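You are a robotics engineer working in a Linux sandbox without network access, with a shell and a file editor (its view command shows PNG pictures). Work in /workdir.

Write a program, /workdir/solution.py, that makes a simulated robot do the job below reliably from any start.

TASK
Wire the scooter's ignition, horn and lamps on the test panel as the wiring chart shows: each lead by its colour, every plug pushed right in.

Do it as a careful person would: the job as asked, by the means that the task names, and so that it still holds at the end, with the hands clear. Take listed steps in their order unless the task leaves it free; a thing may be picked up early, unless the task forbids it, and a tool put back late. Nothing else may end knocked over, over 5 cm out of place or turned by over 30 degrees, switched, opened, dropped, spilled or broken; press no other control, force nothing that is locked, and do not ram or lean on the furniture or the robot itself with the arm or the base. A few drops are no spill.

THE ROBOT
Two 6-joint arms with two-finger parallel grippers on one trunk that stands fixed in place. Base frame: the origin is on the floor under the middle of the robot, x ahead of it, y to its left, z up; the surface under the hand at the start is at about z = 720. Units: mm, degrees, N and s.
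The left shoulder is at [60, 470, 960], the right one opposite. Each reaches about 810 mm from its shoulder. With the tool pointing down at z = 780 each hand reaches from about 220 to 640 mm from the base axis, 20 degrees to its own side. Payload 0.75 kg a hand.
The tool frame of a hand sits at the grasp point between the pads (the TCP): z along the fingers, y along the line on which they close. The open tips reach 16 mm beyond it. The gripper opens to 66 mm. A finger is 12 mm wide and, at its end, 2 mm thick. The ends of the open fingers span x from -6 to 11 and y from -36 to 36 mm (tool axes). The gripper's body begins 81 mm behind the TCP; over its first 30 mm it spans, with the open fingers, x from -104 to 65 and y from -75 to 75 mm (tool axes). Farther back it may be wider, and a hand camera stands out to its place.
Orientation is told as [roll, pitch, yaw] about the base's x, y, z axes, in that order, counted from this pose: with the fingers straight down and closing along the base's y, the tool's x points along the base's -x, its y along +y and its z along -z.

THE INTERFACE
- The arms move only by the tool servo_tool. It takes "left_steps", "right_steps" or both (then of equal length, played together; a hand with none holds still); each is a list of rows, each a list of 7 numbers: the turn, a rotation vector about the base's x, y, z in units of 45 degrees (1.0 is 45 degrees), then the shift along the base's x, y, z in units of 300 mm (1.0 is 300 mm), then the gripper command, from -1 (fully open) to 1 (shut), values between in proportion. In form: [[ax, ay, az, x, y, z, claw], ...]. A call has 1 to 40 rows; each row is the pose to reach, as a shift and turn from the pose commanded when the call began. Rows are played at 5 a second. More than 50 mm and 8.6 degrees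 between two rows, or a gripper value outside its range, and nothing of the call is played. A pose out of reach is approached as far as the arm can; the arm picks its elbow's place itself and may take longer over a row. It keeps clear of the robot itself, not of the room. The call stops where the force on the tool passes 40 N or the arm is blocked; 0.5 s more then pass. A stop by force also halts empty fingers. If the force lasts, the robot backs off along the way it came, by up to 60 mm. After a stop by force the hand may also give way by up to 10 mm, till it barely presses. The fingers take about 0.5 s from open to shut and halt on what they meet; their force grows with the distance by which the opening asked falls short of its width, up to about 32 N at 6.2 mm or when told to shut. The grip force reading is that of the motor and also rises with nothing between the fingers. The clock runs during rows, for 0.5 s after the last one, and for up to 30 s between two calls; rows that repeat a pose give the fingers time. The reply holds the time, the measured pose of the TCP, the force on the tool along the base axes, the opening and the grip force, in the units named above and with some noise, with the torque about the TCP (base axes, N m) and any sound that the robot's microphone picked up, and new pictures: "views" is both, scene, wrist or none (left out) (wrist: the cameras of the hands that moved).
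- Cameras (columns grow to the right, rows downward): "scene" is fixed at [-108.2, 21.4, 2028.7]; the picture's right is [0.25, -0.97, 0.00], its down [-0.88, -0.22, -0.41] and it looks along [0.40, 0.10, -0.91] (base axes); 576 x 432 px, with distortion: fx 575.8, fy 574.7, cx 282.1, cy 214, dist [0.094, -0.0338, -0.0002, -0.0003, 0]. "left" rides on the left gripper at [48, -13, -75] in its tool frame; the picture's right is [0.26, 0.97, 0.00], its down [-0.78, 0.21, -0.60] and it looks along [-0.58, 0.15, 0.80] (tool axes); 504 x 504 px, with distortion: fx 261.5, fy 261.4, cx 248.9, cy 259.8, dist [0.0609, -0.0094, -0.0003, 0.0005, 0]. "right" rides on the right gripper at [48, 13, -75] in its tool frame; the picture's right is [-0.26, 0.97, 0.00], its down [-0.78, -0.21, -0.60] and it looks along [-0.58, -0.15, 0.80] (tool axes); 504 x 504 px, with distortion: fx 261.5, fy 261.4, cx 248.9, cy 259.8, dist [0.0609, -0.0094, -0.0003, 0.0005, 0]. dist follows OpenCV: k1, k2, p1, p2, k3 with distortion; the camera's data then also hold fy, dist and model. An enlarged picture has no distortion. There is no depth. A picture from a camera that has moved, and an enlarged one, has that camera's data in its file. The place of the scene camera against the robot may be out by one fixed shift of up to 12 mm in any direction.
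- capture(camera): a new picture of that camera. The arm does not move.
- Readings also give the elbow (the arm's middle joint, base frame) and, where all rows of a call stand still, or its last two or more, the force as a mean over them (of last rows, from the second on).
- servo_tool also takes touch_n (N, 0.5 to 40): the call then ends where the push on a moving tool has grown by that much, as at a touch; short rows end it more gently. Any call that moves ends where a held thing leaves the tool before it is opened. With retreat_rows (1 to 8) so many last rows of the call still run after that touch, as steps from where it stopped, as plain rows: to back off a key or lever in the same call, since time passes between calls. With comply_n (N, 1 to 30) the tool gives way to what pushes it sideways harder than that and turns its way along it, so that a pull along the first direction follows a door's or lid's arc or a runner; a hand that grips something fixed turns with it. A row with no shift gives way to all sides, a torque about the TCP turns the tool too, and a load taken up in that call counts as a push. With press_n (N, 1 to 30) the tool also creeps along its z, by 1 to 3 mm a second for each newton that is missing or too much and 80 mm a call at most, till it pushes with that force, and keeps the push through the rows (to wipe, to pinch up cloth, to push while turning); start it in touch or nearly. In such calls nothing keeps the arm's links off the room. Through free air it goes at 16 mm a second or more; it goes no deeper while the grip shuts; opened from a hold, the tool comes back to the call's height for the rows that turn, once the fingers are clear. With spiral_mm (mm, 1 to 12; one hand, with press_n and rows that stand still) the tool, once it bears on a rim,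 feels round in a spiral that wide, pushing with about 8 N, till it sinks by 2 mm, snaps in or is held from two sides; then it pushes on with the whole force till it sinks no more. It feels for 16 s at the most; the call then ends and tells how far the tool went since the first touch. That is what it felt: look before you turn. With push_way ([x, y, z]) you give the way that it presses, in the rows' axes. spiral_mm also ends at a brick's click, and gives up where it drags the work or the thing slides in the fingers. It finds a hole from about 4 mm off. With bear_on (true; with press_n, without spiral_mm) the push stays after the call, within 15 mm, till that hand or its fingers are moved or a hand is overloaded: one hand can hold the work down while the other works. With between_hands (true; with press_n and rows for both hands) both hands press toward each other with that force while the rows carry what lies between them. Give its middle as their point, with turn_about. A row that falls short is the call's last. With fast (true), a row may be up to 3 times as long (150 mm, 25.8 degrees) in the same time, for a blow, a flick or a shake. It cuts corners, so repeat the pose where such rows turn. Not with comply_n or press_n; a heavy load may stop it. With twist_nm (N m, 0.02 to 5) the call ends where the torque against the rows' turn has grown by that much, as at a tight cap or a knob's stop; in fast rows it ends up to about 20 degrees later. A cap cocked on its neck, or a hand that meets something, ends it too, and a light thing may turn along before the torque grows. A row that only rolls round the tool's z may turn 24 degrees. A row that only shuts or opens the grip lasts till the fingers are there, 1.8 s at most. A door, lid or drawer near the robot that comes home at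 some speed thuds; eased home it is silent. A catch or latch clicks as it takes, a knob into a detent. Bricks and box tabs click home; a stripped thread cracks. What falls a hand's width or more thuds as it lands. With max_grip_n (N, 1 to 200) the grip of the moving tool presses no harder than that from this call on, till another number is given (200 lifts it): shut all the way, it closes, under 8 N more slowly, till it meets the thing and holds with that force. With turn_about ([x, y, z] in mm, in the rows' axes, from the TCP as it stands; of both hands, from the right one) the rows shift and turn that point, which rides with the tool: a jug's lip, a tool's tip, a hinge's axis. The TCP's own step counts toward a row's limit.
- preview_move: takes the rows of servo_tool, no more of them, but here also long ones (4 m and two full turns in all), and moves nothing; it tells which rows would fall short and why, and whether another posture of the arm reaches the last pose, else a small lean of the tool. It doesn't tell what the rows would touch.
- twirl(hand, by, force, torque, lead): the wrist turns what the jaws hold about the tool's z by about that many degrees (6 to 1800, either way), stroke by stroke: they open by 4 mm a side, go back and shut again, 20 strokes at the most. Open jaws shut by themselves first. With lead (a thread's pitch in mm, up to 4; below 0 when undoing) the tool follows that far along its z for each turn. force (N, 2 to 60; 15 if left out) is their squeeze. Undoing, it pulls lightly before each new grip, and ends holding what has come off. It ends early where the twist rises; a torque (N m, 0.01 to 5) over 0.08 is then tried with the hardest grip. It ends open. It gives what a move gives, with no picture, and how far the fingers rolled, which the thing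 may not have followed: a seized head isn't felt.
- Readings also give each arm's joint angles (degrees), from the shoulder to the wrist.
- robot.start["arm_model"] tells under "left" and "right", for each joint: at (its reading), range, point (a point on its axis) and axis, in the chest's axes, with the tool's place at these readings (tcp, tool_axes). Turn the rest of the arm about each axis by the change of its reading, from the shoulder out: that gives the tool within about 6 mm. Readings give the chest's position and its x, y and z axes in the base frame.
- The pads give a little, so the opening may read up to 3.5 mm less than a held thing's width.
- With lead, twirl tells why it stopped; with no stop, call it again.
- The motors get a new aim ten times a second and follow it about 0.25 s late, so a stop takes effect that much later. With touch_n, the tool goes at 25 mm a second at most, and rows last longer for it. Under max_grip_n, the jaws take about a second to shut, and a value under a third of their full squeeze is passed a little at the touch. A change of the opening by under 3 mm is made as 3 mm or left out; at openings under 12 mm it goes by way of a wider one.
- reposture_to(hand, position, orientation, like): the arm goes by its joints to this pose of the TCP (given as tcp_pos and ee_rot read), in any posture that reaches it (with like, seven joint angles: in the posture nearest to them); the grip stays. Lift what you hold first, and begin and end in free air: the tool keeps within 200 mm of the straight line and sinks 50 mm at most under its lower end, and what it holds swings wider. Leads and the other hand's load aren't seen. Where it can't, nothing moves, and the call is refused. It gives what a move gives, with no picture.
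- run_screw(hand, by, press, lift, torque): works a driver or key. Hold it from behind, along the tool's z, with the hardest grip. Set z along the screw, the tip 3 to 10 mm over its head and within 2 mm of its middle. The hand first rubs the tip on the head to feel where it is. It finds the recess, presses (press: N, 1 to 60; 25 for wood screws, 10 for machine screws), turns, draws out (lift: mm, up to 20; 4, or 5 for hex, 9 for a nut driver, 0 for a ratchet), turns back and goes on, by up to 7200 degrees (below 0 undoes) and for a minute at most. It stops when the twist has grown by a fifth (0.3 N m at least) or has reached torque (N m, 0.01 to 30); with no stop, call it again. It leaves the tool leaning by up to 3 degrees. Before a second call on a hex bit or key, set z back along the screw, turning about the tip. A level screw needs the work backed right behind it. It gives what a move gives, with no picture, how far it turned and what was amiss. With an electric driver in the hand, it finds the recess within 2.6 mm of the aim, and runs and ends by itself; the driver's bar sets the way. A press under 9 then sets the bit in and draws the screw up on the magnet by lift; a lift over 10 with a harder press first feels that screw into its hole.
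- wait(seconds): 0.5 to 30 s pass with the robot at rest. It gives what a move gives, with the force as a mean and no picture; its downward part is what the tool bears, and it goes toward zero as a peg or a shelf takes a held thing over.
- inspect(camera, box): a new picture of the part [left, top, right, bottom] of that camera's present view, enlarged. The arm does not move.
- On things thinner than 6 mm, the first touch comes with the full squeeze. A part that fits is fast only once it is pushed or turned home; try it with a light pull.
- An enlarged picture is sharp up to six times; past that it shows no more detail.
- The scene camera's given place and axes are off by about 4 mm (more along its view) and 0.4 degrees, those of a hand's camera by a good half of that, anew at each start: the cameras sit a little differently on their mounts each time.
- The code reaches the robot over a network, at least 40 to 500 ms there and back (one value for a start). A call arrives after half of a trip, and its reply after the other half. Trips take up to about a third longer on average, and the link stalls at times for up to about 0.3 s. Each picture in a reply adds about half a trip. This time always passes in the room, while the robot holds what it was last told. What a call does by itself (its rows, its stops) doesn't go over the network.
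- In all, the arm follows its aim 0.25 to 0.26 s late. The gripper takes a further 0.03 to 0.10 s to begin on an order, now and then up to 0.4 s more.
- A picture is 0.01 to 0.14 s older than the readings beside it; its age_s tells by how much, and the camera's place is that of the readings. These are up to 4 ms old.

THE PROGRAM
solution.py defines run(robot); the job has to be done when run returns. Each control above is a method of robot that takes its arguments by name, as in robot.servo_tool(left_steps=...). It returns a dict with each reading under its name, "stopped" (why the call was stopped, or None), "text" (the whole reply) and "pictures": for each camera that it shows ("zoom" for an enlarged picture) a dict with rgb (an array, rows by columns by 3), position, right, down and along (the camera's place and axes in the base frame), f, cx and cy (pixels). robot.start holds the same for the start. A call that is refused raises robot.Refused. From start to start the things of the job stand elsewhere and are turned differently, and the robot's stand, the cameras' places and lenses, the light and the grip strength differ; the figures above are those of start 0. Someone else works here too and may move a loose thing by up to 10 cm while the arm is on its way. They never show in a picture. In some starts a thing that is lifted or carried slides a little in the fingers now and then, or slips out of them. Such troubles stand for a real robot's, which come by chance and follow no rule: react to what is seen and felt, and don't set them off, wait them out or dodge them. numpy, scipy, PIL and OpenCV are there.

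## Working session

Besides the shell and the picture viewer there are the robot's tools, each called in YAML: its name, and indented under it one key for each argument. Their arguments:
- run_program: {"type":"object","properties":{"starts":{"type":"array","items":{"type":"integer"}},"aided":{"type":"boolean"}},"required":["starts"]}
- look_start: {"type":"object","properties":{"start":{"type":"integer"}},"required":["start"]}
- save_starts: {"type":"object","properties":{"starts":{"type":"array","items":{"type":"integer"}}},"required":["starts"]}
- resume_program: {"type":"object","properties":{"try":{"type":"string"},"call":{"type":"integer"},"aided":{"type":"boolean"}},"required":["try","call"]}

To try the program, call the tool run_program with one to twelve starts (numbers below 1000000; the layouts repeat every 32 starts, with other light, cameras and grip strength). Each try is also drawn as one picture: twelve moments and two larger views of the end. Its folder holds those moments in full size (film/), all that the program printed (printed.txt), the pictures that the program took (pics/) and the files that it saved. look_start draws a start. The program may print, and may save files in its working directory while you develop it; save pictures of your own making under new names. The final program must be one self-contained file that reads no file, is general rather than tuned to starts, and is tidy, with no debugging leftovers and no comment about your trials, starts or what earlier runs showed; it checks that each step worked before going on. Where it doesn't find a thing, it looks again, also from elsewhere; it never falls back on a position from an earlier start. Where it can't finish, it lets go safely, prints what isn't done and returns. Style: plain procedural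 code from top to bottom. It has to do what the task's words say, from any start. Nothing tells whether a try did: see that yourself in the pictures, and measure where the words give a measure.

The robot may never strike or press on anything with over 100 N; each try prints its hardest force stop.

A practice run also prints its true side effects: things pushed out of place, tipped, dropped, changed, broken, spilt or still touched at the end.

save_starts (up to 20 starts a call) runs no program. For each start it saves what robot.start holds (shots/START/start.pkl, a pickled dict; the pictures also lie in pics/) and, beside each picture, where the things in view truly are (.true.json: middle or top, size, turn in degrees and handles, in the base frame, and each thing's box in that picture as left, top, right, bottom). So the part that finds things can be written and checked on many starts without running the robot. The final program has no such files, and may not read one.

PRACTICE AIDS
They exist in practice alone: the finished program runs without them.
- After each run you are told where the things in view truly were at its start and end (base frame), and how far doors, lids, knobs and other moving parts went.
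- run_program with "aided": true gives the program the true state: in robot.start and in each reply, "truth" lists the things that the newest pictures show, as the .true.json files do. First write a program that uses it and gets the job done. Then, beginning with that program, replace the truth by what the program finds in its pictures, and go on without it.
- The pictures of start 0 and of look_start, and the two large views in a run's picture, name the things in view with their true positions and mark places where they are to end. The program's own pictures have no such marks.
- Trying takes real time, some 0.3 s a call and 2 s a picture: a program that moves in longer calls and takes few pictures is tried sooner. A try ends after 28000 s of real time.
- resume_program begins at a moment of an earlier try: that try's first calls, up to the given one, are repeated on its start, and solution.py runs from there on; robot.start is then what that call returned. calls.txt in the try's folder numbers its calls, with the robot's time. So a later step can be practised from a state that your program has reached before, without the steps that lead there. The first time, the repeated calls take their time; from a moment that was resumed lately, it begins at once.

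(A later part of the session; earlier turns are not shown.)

View /workdir/tmp/m.png

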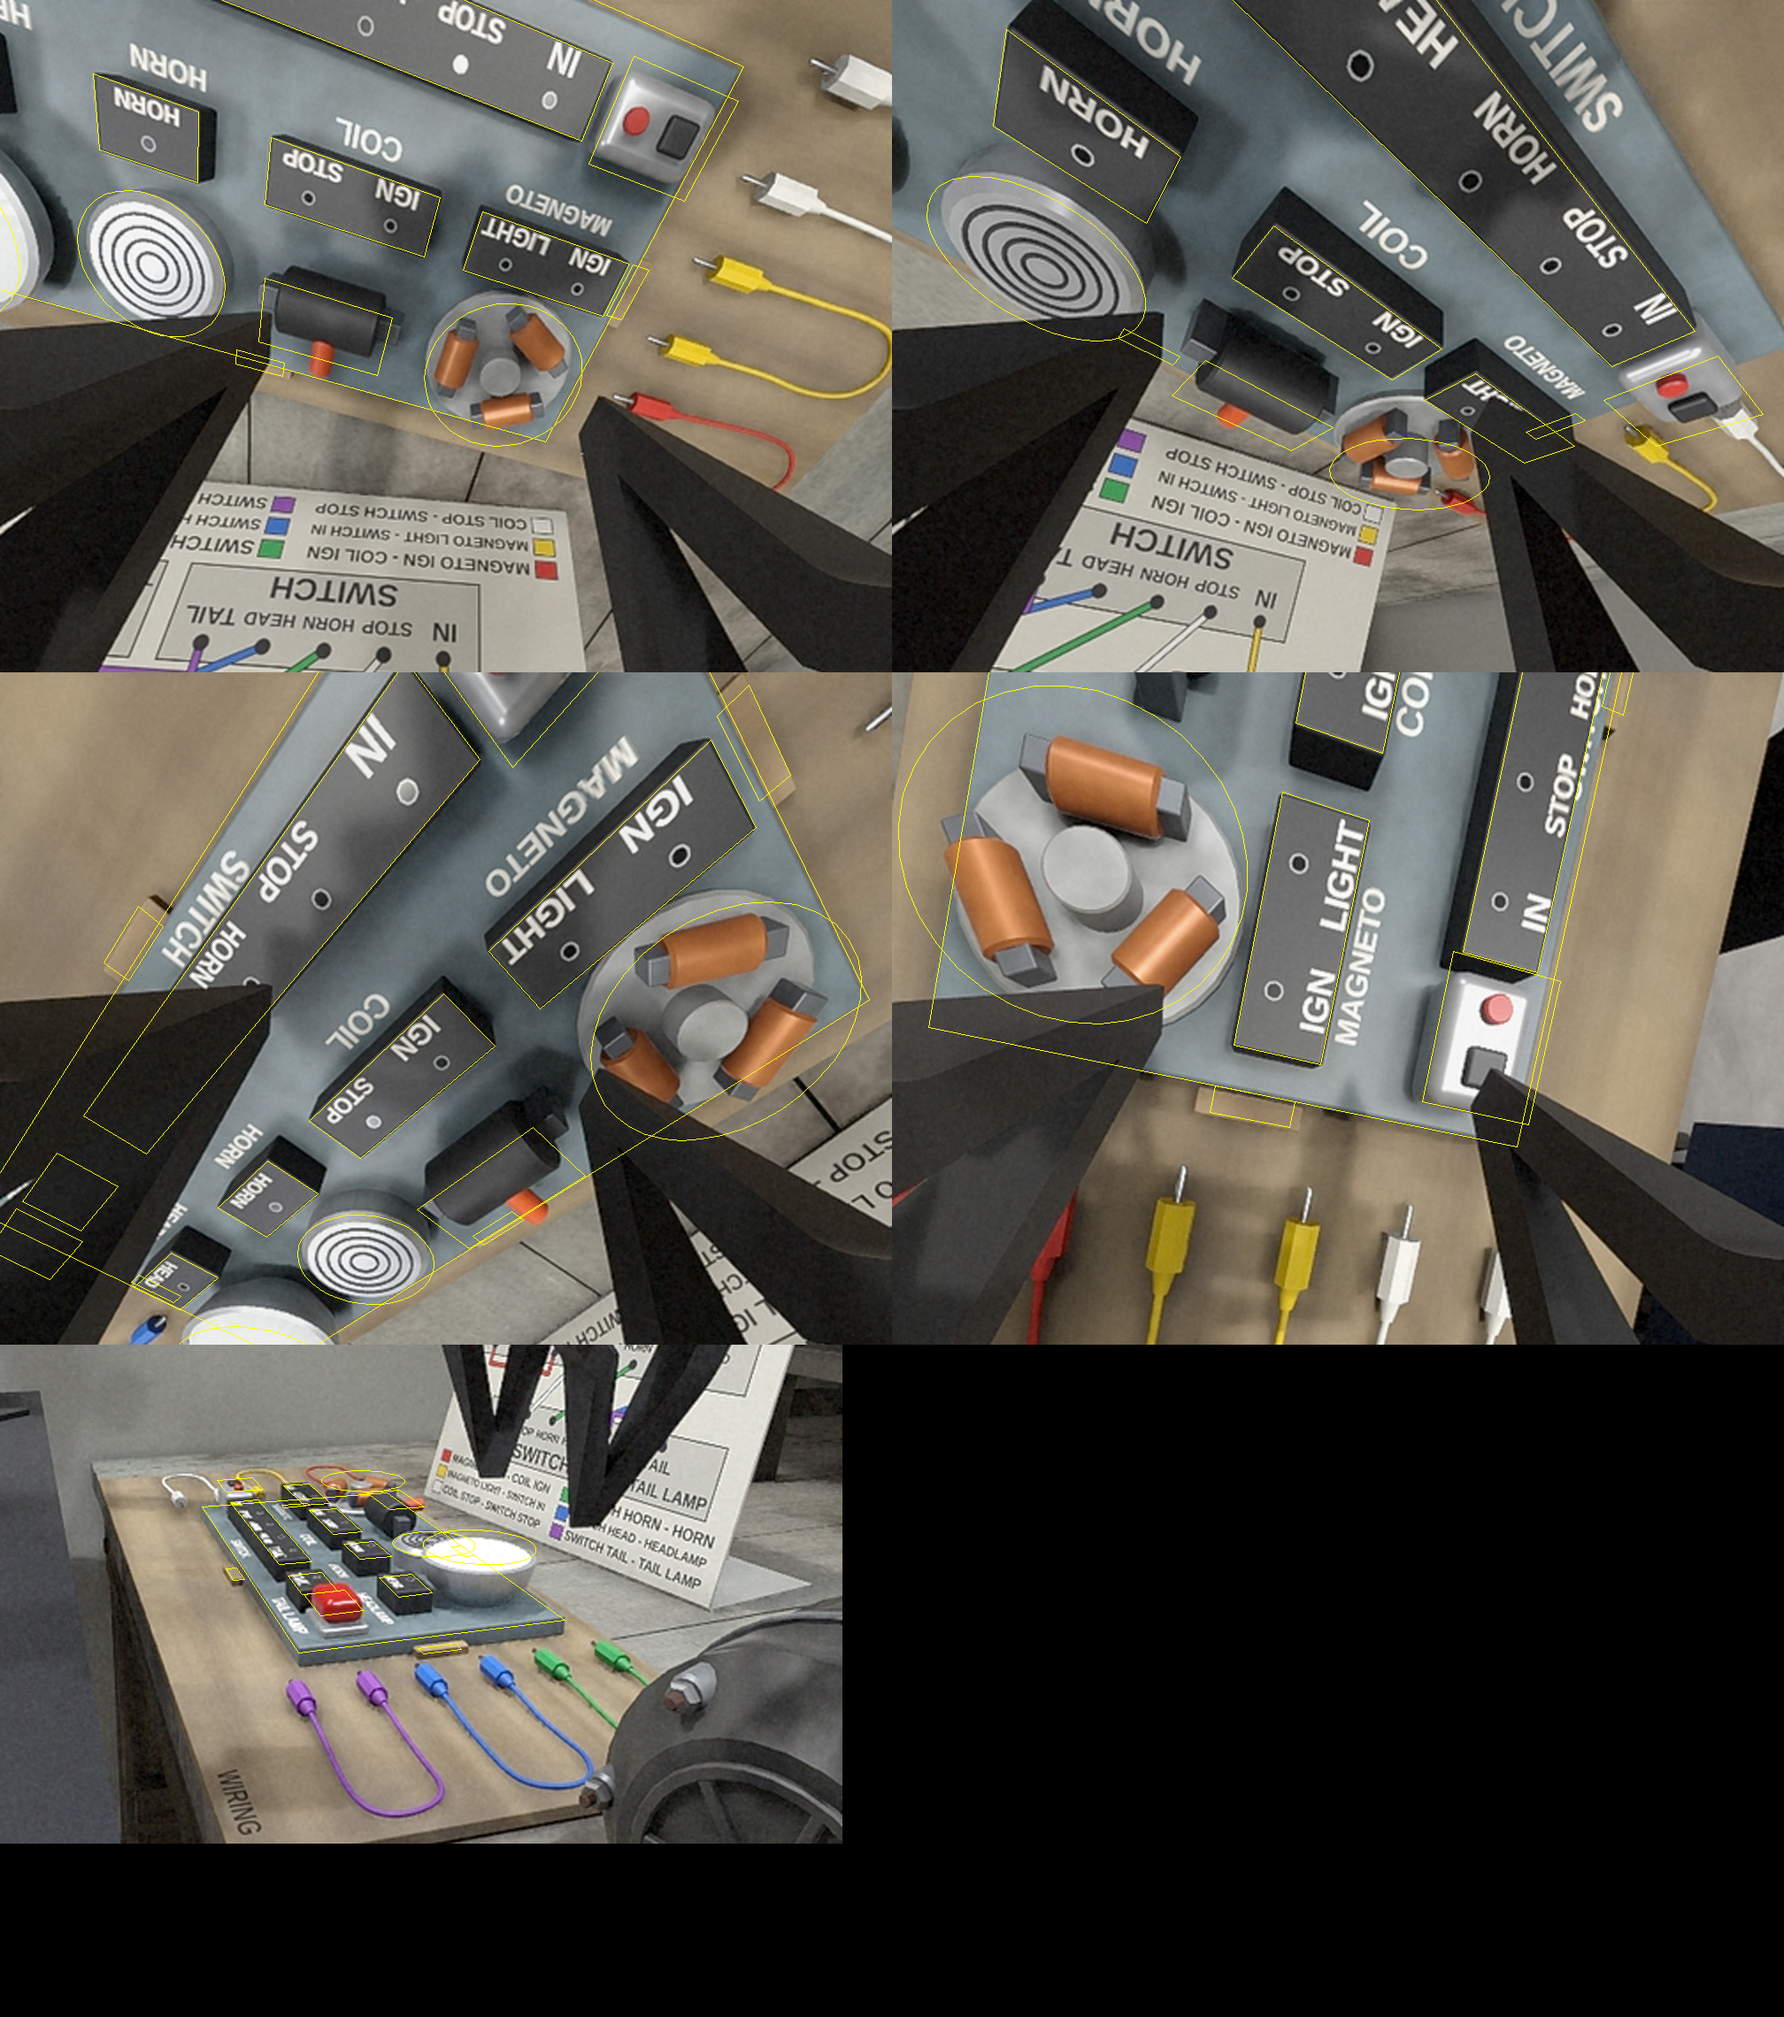

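```bash
cd /workdir && ls && wc -l core.py panel.py plug.py dev.py lib.py && cat core.py
```

```text
__pycache__
base.py
core.py
dev.py
e1.py
e10.py
e2.py
e3.py
e4.py
e5.py
e6.py
e7.py
e8.py
e9.py
fit.py
font.py
lib.py
mk.sh
ortho.py
panel.py
pics
plug.py
plug_old.py
ref.py
runs
shots
show.py
solution.py
start0
t1.py
t10.py
t11.py
t12.py
t13.py
t14.py
t2.py
t3.py
t4.py
t5.py
t6.py
t7.py
t8.py
t9.py
tmp
vis.py
  251 core.py
  211 panel.py
  187 plug.py
   46 dev.py
   20 lib.py
  715 total
import cv2
import numpy as np
from scipy.ndimage import gaussian_filter1d
from scipy.spatial.transform import Rotation

# ---------------------------------------------------------------- geometry

inv, norm = np.linalg.inv, np.linalg.norm
UP = np.array([0.0, 0.0, 1.0])


def unit(v):
    return np.asarray(v, float) / max(norm(v), 1e-9)


def wrap(angle):
    return (angle + 180) % 360 - 180


def turn(vector):
    """Rotation matrix of a rotation vector in degrees."""
    return cv2.Rodrigues(np.radians(np.array(vector, float)))[0]


def zyz(a, b, c=0.0):
    return turn([0, 0, a]) @ turn([0, b, 0]) @ turn([0, 0, c])


def frame(R=np.eye(3), p=(0, 0, 0)):
    T = np.eye(4)
    T[:3, :3], T[:3, 3] = R, p
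    return T


def nudge(v):
    return frame(turn(v[:3]), v[3:6])


def twist(T):
    return np.r_[Rotation.from_matrix(T[:3, :3]).as_rotvec(degrees=True), T[:3, 3]]


def apply(T, points):
    return np.asarray(points, float) @ T[:3, :3].T + T[:3, 3]


def attitude(heading, tilt):
    """Tool axes with the fingers swung from straight down toward a heading; the camera is below them if tilt > 0."""
    return zyz(heading, 180 - tilt)


# ---------------------------------------------------------------- arm model

SIDE = {'left': -1, 'right': 1}
UPPER_ARM, FOREARM, HAND, CRANK = 305.94, 300.0, 200.0, 11.31
LIMITS = np.array([[-170, -100, 12, -165, 12, -168], [170, 67, 170, 165, 120, 168]], float)
state = {}


def forward(hand, q):
    forearm = zyz(q[0], q[1] + q[2])
    R = forearm @ zyz(*q[3:])
    wrist = state[hand]['shoulder'] + UPPER_ARM * zyz(q[0], q[1] + CRANK)[:, 2] + FOREARM * forearm[:, 2]
    return frame(R, wrist + HAND * R[:, 2])


def inverse(hand, T):
    """Elbow-up joint angles for a tool pose in the base frame, clipped to the arm's length."""
    w = T[:3, 3] - HAND * T[:3, 2] - state[hand]['shoulder']
    d = np.clip(norm(w), 20, UPPER_ARM + FOREARM - 0.01)
    lean = np.degrees(np.arctan2(np.hypot(w[0], w[1]), w[2]))
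    upper = lean - np.degrees(np.arccos((UPPER_ARM ** 2 + d * d - FOREARM ** 2) / (2 * UPPER_ARM * d)))
    fore = lean + np.degrees(np.arccos((FOREARM ** 2 + d * d - UPPER_ARM ** 2) / (2 * FOREARM * d)))
    waist = np.degrees(np.arctan2(w[1], w[0]))
    W = zyz(waist, fore).T @ T[:3, :3]
    wrist = np.degrees([np.arctan2(W[1, 2], W[0, 2]), np.arccos(np.clip(W[2, 2], -1, 1)), np.arctan2(W[2, 1], -W[2, 0])])
    return np.r_[waist, upper - CRANK, fore - upper + CRANK, wrist]


def gravity_load(q):
    """Rough torque of the arm's own weight on each joint, in N m."""
    upper, fore = zyz(q[0], q[1] + CRANK), zyz(q[0], q[1] + q[2])
    tool = fore @ zyz(*q[3:])
    wrist = 0.95 * (90 * tool[:, 2] - 8 * tool[:, 0])
    elbow = wrist + 1.36 * FOREARM * fore[:, 2]
    shoulder = elbow + 2.24 * UPPER_ARM * upper[:, 2]
    axes = [UP, upper[:, 1], upper[:, 1], fore[:, 2], fore @ zyz(q[3], 0)[:, 1], tool[:, 2]]
    return np.array([m[0] * a[1] - m[1] * a[0] for m, a in zip([shoulder, shoulder, elbow, wrist, wrist, wrist], axes)]) * 9.81e-3


# The calibration vector holds the panel's pose, then for each arm: joint offsets, joint sag per N m,
# the error of the arm's foot, that of the camera's mount, and a remainder that only holds near the last look.
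ARM_SPREAD = np.r_[[2.0] * 6, 0.001, 0.15, 0.2, 0.6, 0.6, 0.3, [0.15] * 3, [1.0] * 3, [0.3] * 3, [2.0] * 3, [0.15] * 3, [0.7] * 3]
OFFSET, SAG, FOOT, MOUNT, REST = (slice(6 * i, 6 * i + 6) for i in range(5))


def arm_part(hand):
    return slice(6, 36) if hand == 'left' else slice(36, 66)


def nearness(hand, q):
    return np.exp(-np.abs(q - state[hand]['seen_at']).max() / 25)


def true_tool(hand, q, x=None):
    """Where the tool really is over the panel when the joints read q."""
    x = state['x'] if x is None else x
    arm = x[arm_part(hand)]
    foot = frame(p=state[hand]['shoulder'])
    T = foot @ nudge(arm[FOOT]) @ inv(foot) @ forward(hand, q + arm[OFFSET] + arm[SAG] * gravity_load(q))
    return inv(nudge(x[:6])) @ T @ nudge(arm[REST] * nearness(hand, q))


def tool_camera(hand, x=None):
    x = state['x'] if x is None else x
    return state[hand]['mount'] @ nudge(x[arm_part(hand)][MOUNT])


def joints_for(hand, T):
    """The joint readings at which the tool really is at T."""
    aim = nudge(state['x'][:6]) @ T
    for _ in range(3):
        q = inverse(hand, aim)
        aim = forward(hand, q) @ inv(true_tool(hand, q)) @ T
    return inverse(hand, aim)


def tool(hand):
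    return true_tool(hand, state[hand]['q'])


def jacobian(function, x, steps):
    base = function(x)
    return np.stack([(function(x + np.eye(len(x))[i] * s) - base) / s if s else 0 * base for i, s in enumerate(steps)], 1)


def calibrate(hand, residual):
    """Kalman update of the calibration; residual(x) is in units of its own noise."""
    x0, P = state['x'], state['P']
    steps = np.zeros(len(x0))
    steps[:6] = steps[arm_part(hand)] = 0.01
    x = x0
    for _ in range(3):
        A = jacobian(residual, x, steps)
        gain = P @ A.T @ inv(A @ P @ A.T + np.eye(len(A)))
        x, before = x0 - gain @ (residual(x) - A @ (x - x0)), x
        if np.abs(x - before).max() < 0.5:
            break
    keep = np.eye(len(x)) - gain @ A
    state['x'], state['P'] = x, keep @ P @ keep.T + gain @ gain.T


# ---------------------------------------------------------------- motion

def take_readings(reply):
    state['reply'] = reply
    for hand in SIDE:
        R = Rotation.from_euler('xyz', reply[hand + '_ee_rot'], degrees=True).as_matrix() @ attitude(0, 0)
        arm = state[hand]
        arm['q'] = inverse(hand, frame(R, reply[hand + '_tcp_pos']))
        arm['gap'] = reply[hand + '_finger_gap']
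        arm['force'] = np.array(reply[hand + '_ft_force'], float)


def play(hand, aims, start, **options):
    """Send joint aims as rows, counted from the aim that the arm now holds."""
    claw = float(np.clip(1 - state[hand]['opening'] / 33, -1, 1))
    poses = [forward(hand, start)]
    for a, b in zip([start] + aims, aims):
        step = twist(inv(poses[-1]) @ forward(hand, b))
        n = int(max(norm(step[:3]) / 7.5, norm(step[3:]) / 42)) + 1
        poses += [forward(hand, a + (b - a) * (i + 1) / n) for i in range(n)]
    for first in range(0, len(poses) - 1, 40):
        origin = poses[first]
        rows = [[*map(float, twist(T @ inv(origin))[:3] / 45), *map(float, (T[:3, 3] - origin[:3, 3]) / 300), claw]
                for T in poses[first + 1:first + 41]]
        take_readings(state['robot'].servo_tool(**{hand + '_steps': rows}, **options))
        if state['reply']['stopped']:
            return False
    return True


def follow(hand, path, hold=0, **options):
    """Run through joint readings, leading each joint by the width of its friction band."""
    arm = state[hand]
    start, slack = arm['q'], arm['slack']
    aims, lead, before = [], slack, start
    for q in path:
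        lead = np.where(np.abs(q - before) > 0.025, arm['band'] * np.sign(q - before), lead)
        aims.append(q + lead)
        before = q
    done = play(hand, aims + aims[-1:] * hold, start + slack, **options)
    moved = arm['q'] - start
    left_over = aims[-1] - arm['q']
    arm['slack'] = np.where(np.abs(moved) > 1.0, lead, np.clip(left_over, -arm['band'], arm['band']))
    return done


def settle(hand, T, tolerance=0.5, tries=4):
    """Correct by the readings until the tool is at T."""
    for _ in range(tries):
        miss = twist(inv(T) @ tool(hand))
        if norm(miss[3:]) < tolerance and norm(miss[:3]) < 0.7 + tolerance / 3:
            return True
        follow(hand, [joints_for(hand, T)], hold=1)
    return False


def glide(hand, T, step=20, **options):
    """Straight move of the tool."""
    start = tool(hand)
    change = twist(T @ inv(start))[:3]
    n = int(max(norm(T[:3, 3] - start[:3, 3]) / step, norm(change) / 6)) + 1
    poses = [frame(turn(change * s) @ start[:3, :3], start[:3, 3] + (T[:3, 3] - start[:3, 3]) * s) for s in np.arange(1, n + 1) / n]
    return follow(hand, [joints_for(hand, pose) for pose in poses], **options)


def swing(hand, T):
    """Move by the joints, through free air."""
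    start, end = state[hand]['q'], joints_for(hand, T)
    n = int(max(np.abs(end - start).max() / 7, norm(T[:3, 3] - tool(hand)[:3, 3]) / 35)) + 1
    return follow(hand, [start + (end - start) * (i + 1) / n for i in range(n)], hold=1)


def set_opening(hand, opening, rows=2, **options):
    state[hand]['opening'] = opening
    q = state[hand]['q']
    play(hand, [q] * rows, q, **options)


def measure_friction(hand):
    """Rock all joints to and fro; what they fail to follow is the width of their friction bands."""
    arm = state[hand]
    way = np.array([1, -1, 1, 1, -1, 1.0])
    lost = []
    for size in (3.5, -4.0, 4.0):
        q = arm['q']
        play(hand, [q + way * size * s for s in (0.33, 0.67, 1, 1)], q)
        lost.append(4.0 - np.abs(arm['q'] - q))
    arm['band'] = np.clip(np.mean(lost[1:], 0) / 2, 0.03, 1.8)
    arm['slack'] = way * arm['band']


def start_up(robot):
    state['robot'] = robot
    for hand in SIDE:
        shoulder = np.array(robot.start['arm_model'][hand]['point'][1]) + np.round(robot.start['chest position'])
        state[hand] = dict(shoulder=shoulder, opening=66.0, slack=np.zeros(6), band=np.zeros(6), seen_at=np.zeros(6))
        right, along = unit([-0.256 * SIDE[hand], 0.9667, 0]), unit([-0.5768, -0.1528 * SIDE[hand], 0.8025])
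        state[hand]['mount'] = frame(np.c_[right, np.cross(along, right), along], [47.7, 12.65 * SIDE[hand], -75.25])
    take_readings(robot.start)
```

```bash
cd /workdir && cat panel.py
```

```text
# ---------------------------------------------------------------- the panel
# Places on the panel are counted from its middle at the level of the sockets: x away from the robot, y to the left.

# Socket: x, y and the type size of the word printed in front of it.
SOCKETS = {
    'MAGNETO IGN': (1, 162, 11.6), 'MAGNETO LIGHT': (1, 122, 11.35), 'COIL IGN': (1, 62, 11.6),
    'COIL STOP': (1, 22, 10.05), 'HORN HORN': (1, -50, 9.2), 'HEADLAMP HEAD': (1, -140, 9.7),
    'SWITCH IN': (-67, 115, 12.65), 'SWITCH STOP': (-67, 75, 10.05), 'SWITCH HORN': (-67, 35, 9.2),
    'SWITCH HEAD': (-67, -5, 9.7), 'SWITCH TAIL': (-67, -45, 12.7), 'TAIL LAMP TAIL': (-67, -115, 12.7)}
CAPTIONS = {
    'MAGNETO': (-28, 141.9, 11.35), 'COIL': (-28, 42, 14.1), 'HORN': (-28, -50, 11.35),
    'HEADLAMP': (-28, -140, 11.7), 'SWITCH': (-95, 35, 12.7), 'TAIL LAMP': (-95, -135, 14.1)}
PLATE_HALF, PLATE_Z, BOARD_Z, SOCKET_HEIGHT = (105, 195), -20.0, -36.0, 768.0

# Letter: advance and pen strokes, in hundredths of the type size.
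GLYPHS = {
    'A': (72, "11 6 33 63 39 63 61 6, 22 23 50 23"),
    'C': (72, "62 51 53 61 39 64 19 56 12 35 19 13 39 5 54 9 63 19"),
    'D': (72, "14 6 14 63 38 63 56 54 61 35 56 15 38 6 14 6"),
    'E': (67, "56 63 14 63 14 6 57 6, 14 35 53 35"),
    'G': (78, "64 52 54 62 39 64 19 56 12 35 19 13 39 5 54 7 65 13 65 31 46 31"),
    'H': (72, "14 6 14 63, 58 6 58 63, 14 35 58 35"),
    'I': (28, "14 6 14 63"),
    'L': (61, "14 63 14 6 52 6"),
    'M': (83, "13 6 13 63 21 63 42 6 62 63 70 63 70 6"),
    'N': (72, "13 6 13 63 17 63 55 6 59 6 59 63"),
    'O': (78, "39 5 19 13 12 35 19 56 39 64 59 56 66 35 59 13 39 5"),
    'P': (67, "14 6 14 63 42 63 56 55 56 38 42 30 14 30"),
    'R': (72, "14 6 14 63 45 63 59 56 59 40 45 32 14 32, 42 32 59 6"),
    'S': (67, "54 54 45 63 33 64 20 62 13 51 20 40 46 32 56 20 48 8 33 5 19 8 11 17"),
    'T': (61, "7 63 54 63, 30 63 30 6"),
    'W': (94, "9 63 26 6 47 63 68 6 85 63"),
    ' ': (28, "")}


def lettering(word, x, y, size):
    lines, pen = [], 0
    for before, letter in zip(' ' + word, word):
        pen -= {'TA': 7, 'TO': 2}.get(before + letter, 0)
        advance, strokes = GLYPHS[letter]
        lines += [np.array(s.split(), float).reshape(-1, 2) + [pen, 0] for s in strokes.split(',') if s]
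        pen += advance
    return [np.c_[x - 0.07 + (s[:, 1] - 34.5) * size / 100, y - (s[:, 0] - pen / 2) * size / 100] for s in lines]


def draw_mark(centre, half, lines, width):
    n = np.round((np.array(half) + 4) * 12).astype(int)
    ink = np.zeros(2 * n + 1, np.uint8)
    points = [np.round(((s - centre[:2]) * 12 + n)[:, ::-1] * 16).astype(np.int32) for s in lines]
    cv2.polylines(ink, points, False, 255, round(width * 12), cv2.LINE_AA, 4)
    return dict(centre=np.array(centre, float), half=np.array(half), ink=ink.astype(np.float32))


def draw_marks():
    """The socket rings and pieces of the printed words: the landmarks by which a camera finds its place."""
    angles = np.radians(np.arange(0, 361, 15))
    ring = 2.55 * np.c_[np.cos(angles), np.sin(angles)]
    marks = [draw_mark((x, y, 0), (5, 5), [ring + [x, y]], 0.85) for x, y, _ in SOCKETS.values()]
    words = [(name.split()[-1], x - 14, y, size, 0) for name, (x, y, size) in SOCKETS.items()]
    for word, x, y, size, z in words + [(name, *place, PLATE_Z) for name, place in CAPTIONS.items()]:
        lines = lettering(word, x, y, size)
        across = np.vstack(lines)[:, 1]
        cuts = np.linspace(across.min() - 2.5, across.max() + 2.5, max(1, round((np.ptp(across) + 5) / 17)) + 1)
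        marks += [draw_mark((x, (a + b) / 2, z), (0.345 * size + 1, (b - a) / 2), lines, 0.13 * size) for a, b in zip(cuts, cuts[1:])]
    return marks


# ---------------------------------------------------------------- pictures

def camera_frame(pic):
    u, _, vt = np.linalg.svd(np.array([pic['right'], pic['down'], pic['along']], float).T)
    return frame(u @ vt, pic['position'])


def pixels(pic, points, T=None):
    T = pic['T'] if T is None else T
    c = (np.asarray(points, float) - T[:3, 3]) @ T[:3, :3]
    return c[..., :2] / np.maximum(c[..., 2:], 1.0) * pic['f'] + [pic['cx'], pic['cy']]


def flatten(pic, image, centre, half, k, T=None):
    """A level patch as if seen from straight above, k pixels to the mm; rows run along x, columns along y."""
    n = np.round(np.array(half) * k).astype(int)
    K = np.array([[pic['f'], 0, pic['cx']], [0, pic['f'], pic['cy']], [0, 0, 1]])
    plane = np.array([[0, 1 / k, centre[0] - n[0] / k], [1 / k, 0, centre[1] - n[1] / k], [0, 0, centre[2]], [0, 0, 1]])
    H = K @ inv(pic['T'] if T is None else T)[:3] @ plane
    patch = cv2.warpPerspective(image, H, (2 * n[1] + 1, 2 * n[0] + 1), flags=cv2.INTER_LINEAR | cv2.WARP_INVERSE_MAP)
    patch[H[2, 0] * np.arange(2 * n[1] + 1) + H[2, 1] * np.arange(2 * n[0] + 1)[:, None] + H[2, 2] < 1] = 0
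    return patch


def peak(score):
    """Offset of the best match from the middle of a score map, and its score."""
    i, j = np.unravel_index(np.argmax(score), score.shape)
    if not (0 < i < score.shape[0] - 1 and 0 < j < score.shape[1] - 1):
        return np.zeros(2), 0.0
    s = score[i - 1:i + 2, j - 1:j + 2].astype(float)
    mixed = (s[2, 2] + s[0, 0] - s[0, 2] - s[2, 0]) / 4
    curve = np.array([[s[0, 1] + s[2, 1] - 2 * s[1, 1], mixed], [mixed, s[1, 0] + s[1, 2] - 2 * s[1, 1]]])
    step = -np.linalg.pinv(curve) @ [(s[2, 1] - s[0, 1]) / 2, (s[1, 2] - s[1, 0]) / 2]
    return np.array([i, j]) + step.clip(-1, 1) - np.array(score.shape) // 2, s[1, 1]


def match_mark(pic, grey, T, mark, reach, k):
    """Scores of a landmark at all places within reach of where it is expected; None if it cannot be in view."""
    uv = pixels(pic, mark['centre'] + np.array([[0, 0, 0], [1, 0, 0], [0, 1, 0]]), T)
    J = (uv[1:] - uv[0]).T
    scale = np.linalg.svd(J, compute_uv=False)
    margin = (reach - 5) * scale[0]
    if (mark['centre'] - T[:3, 3]) @ T[:3, 2] < 30 or scale[1] < 0.45:
        return None
    if np.any(uv[0] < -margin) or np.any(uv[0] > np.array(grey.shape[::-1]) + margin):
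        return None
    blur = inv(J.T @ J) + np.eye(2) * (0.5 if reach > 8 else 0.15) ** 2
    grid = np.stack(np.mgrid[-3 * k:3 * k + 1, -3 * k:3 * k + 1], -1) / k
    kernel = np.exp(-0.5 * np.einsum('abi,ij,abj->ab', grid, inv(blur), grid))
    skip, middle, n = 12 // k, np.array(mark['ink'].shape) // 2, np.round(mark['half'] * k).astype(int)
    ink = cv2.GaussianBlur(mark['ink'], (0, 0), 4 / k)[middle[0] % skip::skip, middle[1] % skip::skip]
    low, high = middle // skip - n, middle // skip + n + 1
    template = cv2.filter2D(ink, -1, kernel)[low[0]:high[0], low[1]:high[1]]
    patch = flatten(pic, grey, mark['centre'], (n + round(reach * k)) / k, k, T)
    return np.nan_to_num(cv2.matchTemplate(patch, template, cv2.TM_CCOEFF_NORMED)).clip(-1, 1)


def sight_marks(pic, grey, T, reach):
    """Landmarks found in a picture: their places on the panel, and their pixels."""
    k = 2 if reach > 8 else 3 if reach > 3 else 6
    maps = [(mark['centre'], match_mark(pic, grey, T, mark, reach, k)) for mark in state['marks']]
    maps = [(centre, score) for centre, score in maps if score is not None]
    shift = np.zeros(2)
    if reach > 8 and maps:
        votes = sum(cv2.dilate((score - 0.5).clip(0) ** 2, np.ones((13, 13))) for _, score in maps)
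        i, j = np.unravel_index(np.argmax(cv2.GaussianBlur(votes, (0, 0), 2)), votes.shape)
        maps = [(centre, np.pad(score, 14)[i:i + 29, j:j + 29]) for centre, score in maps]
        shift = (np.array([i, j]) - np.array(votes.shape) // 2) / k
    found = [(centre, *peak(score)) for centre, score in maps]
    found = [(centre, centre + np.r_[shift + offset / k, 0]) for centre, offset, best in found if best > (0.6 if reach > 3 else 0.75)]
    found = np.reshape(found, (-1, 2, 3))
    return found[:, 0], pixels(pic, found[:, 1], T)


def locate(pic, spread, reach):
    """Fit the camera's pose to the landmarks. Gives the pose, the root of its weight and the count of landmarks that agree."""
    grey = pic['rgb'].astype(np.float32).mean(2)
    prior = np.linalg.cholesky(inv(spread)).T
    v = np.zeros(6)
    for r in [reach] + [r for r in (7, 3, 1.5) if r < reach]:
        places, uv = sight_marks(pic, grey, pic['T'] @ nudge(v), r)
        if len(places) < 2:
            return None, None, 0
        noise = np.hypot(0.25, 0.08 * pic['f'] / norm(places - pic['T'][:3, 3], axis=1))[:, None]

        def misses(v):
            return ((pixels(pic, places, pic['T'] @ nudge(v)) - uv) / noise).ravel()

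        for tolerance in np.repeat([40, 12, 4] if r >= 3 else [4, 2.5], 3):
            distance = norm(misses(v).reshape(-1, 2), axis=1)
            weight = np.repeat(1 / np.sqrt(1 + (distance / tolerance) ** 4), 2)
            A = jacobian(misses, v, [0.01] * 6) * weight[:, None]
            v = v - np.linalg.lstsq(np.vstack([A, prior]), np.r_[weight * misses(v), prior @ v], rcond=None)[0]
    u, s, vt = np.linalg.svd(A, full_matrices=False)
    pull = -u.T @ (weight * misses(v))
    return pic['T'] @ nudge(v), (s[:, None] * vt, pull), int((distance < 3).sum())


def look(hand, box=(0, 0, 504, 504), need=3):
    """Take a picture with a hand's camera, and correct the calibration by the landmarks in it."""
    pic = dict(state['robot'].inspect(camera=hand, box=[int(b) for b in box])['pictures']['zoom'], hand=hand)
    arm = state[hand]
    q = arm['q'] = inverse(hand, camera_frame(pic) @ inv(arm['mount']))
    rest = np.arange(len(state['x']))[arm_part(hand)][REST]
    fade = np.ones(len(state['x']))
    fade[rest] = min(nearness(hand, q), 0.98)
    state['x'], state['P'] = state['x'] * fade, state['P'] * np.outer(fade, fade)
    state['P'][rest, rest] += (1 - fade[rest] ** 2) * ARM_SPREAD[REST] ** 2
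    arm['seen_at'] = q

    def camera(x):
        return true_tool(hand, q, x) @ tool_camera(hand, x)

    pic['T'] = camera(state['x'])
    A = jacobian(lambda x: twist(inv(pic['T']) @ camera(x)), state['x'], [0.01] * len(state['x']))
    spread = A @ state['P'] @ A.T
    doubt = np.sqrt(np.trace(spread[:3, :3])) * np.radians(1) * (pic['T'][2, 3] + 100) + np.sqrt(np.trace(spread[3:, 3:]))
    reach = float(np.clip(2 * doubt + 3, 6, 70))
    T, weight, pic['marks'] = locate(pic, spread * 4, reach)
    if pic['marks'] >= (need if reach < 15 else 6 if reach < 35 else 10):
        calibrate(hand, lambda x: weight[0] @ twist(inv(T) @ camera(x)) - weight[1])
        pic['T'] = camera(state['x'])
    else:
        pic['marks'] = 0
    return pic


def panel_from_afar():
    """The rough place of the blue-grey panel in the scene camera's picture, in the base frame."""
    pic = state['robot'].inspect(camera='scene', box=[0, 0, 576, 432])['pictures']['zoom']
    rgb = cv2.GaussianBlur(pic['rgb'].astype(np.float32), (0, 0), 1)
    blue = np.clip((rgb[..., 2] + rgb[..., 1] - 2 * rgb[..., 0]) / (rgb.sum(2) + 60), -0.1, 0.1)
    centre, k = np.array([500, 0, SOCKET_HEIGHT + PLATE_Z]), 0.25
    plan = flatten(pic, blue, centre, (500, 700), k, camera_frame(pic))
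    grid = np.stack(np.mgrid[-40:41, -62:63], -1) / k
    best = (-1, None)
    for yaw in range(-20, 21, 4):
        inside = np.all(np.abs(grid @ turn([0, 0, yaw])[:2, :2]) < PLATE_HALF, -1)
        offset, score = peak(cv2.matchTemplate(plan, inside.astype(np.float32), cv2.TM_CCOEFF_NORMED))
        if score > best[0]:
            best = score, np.r_[0, 0, yaw, centre[:2] + offset / k, SOCKET_HEIGHT]
    return best
```

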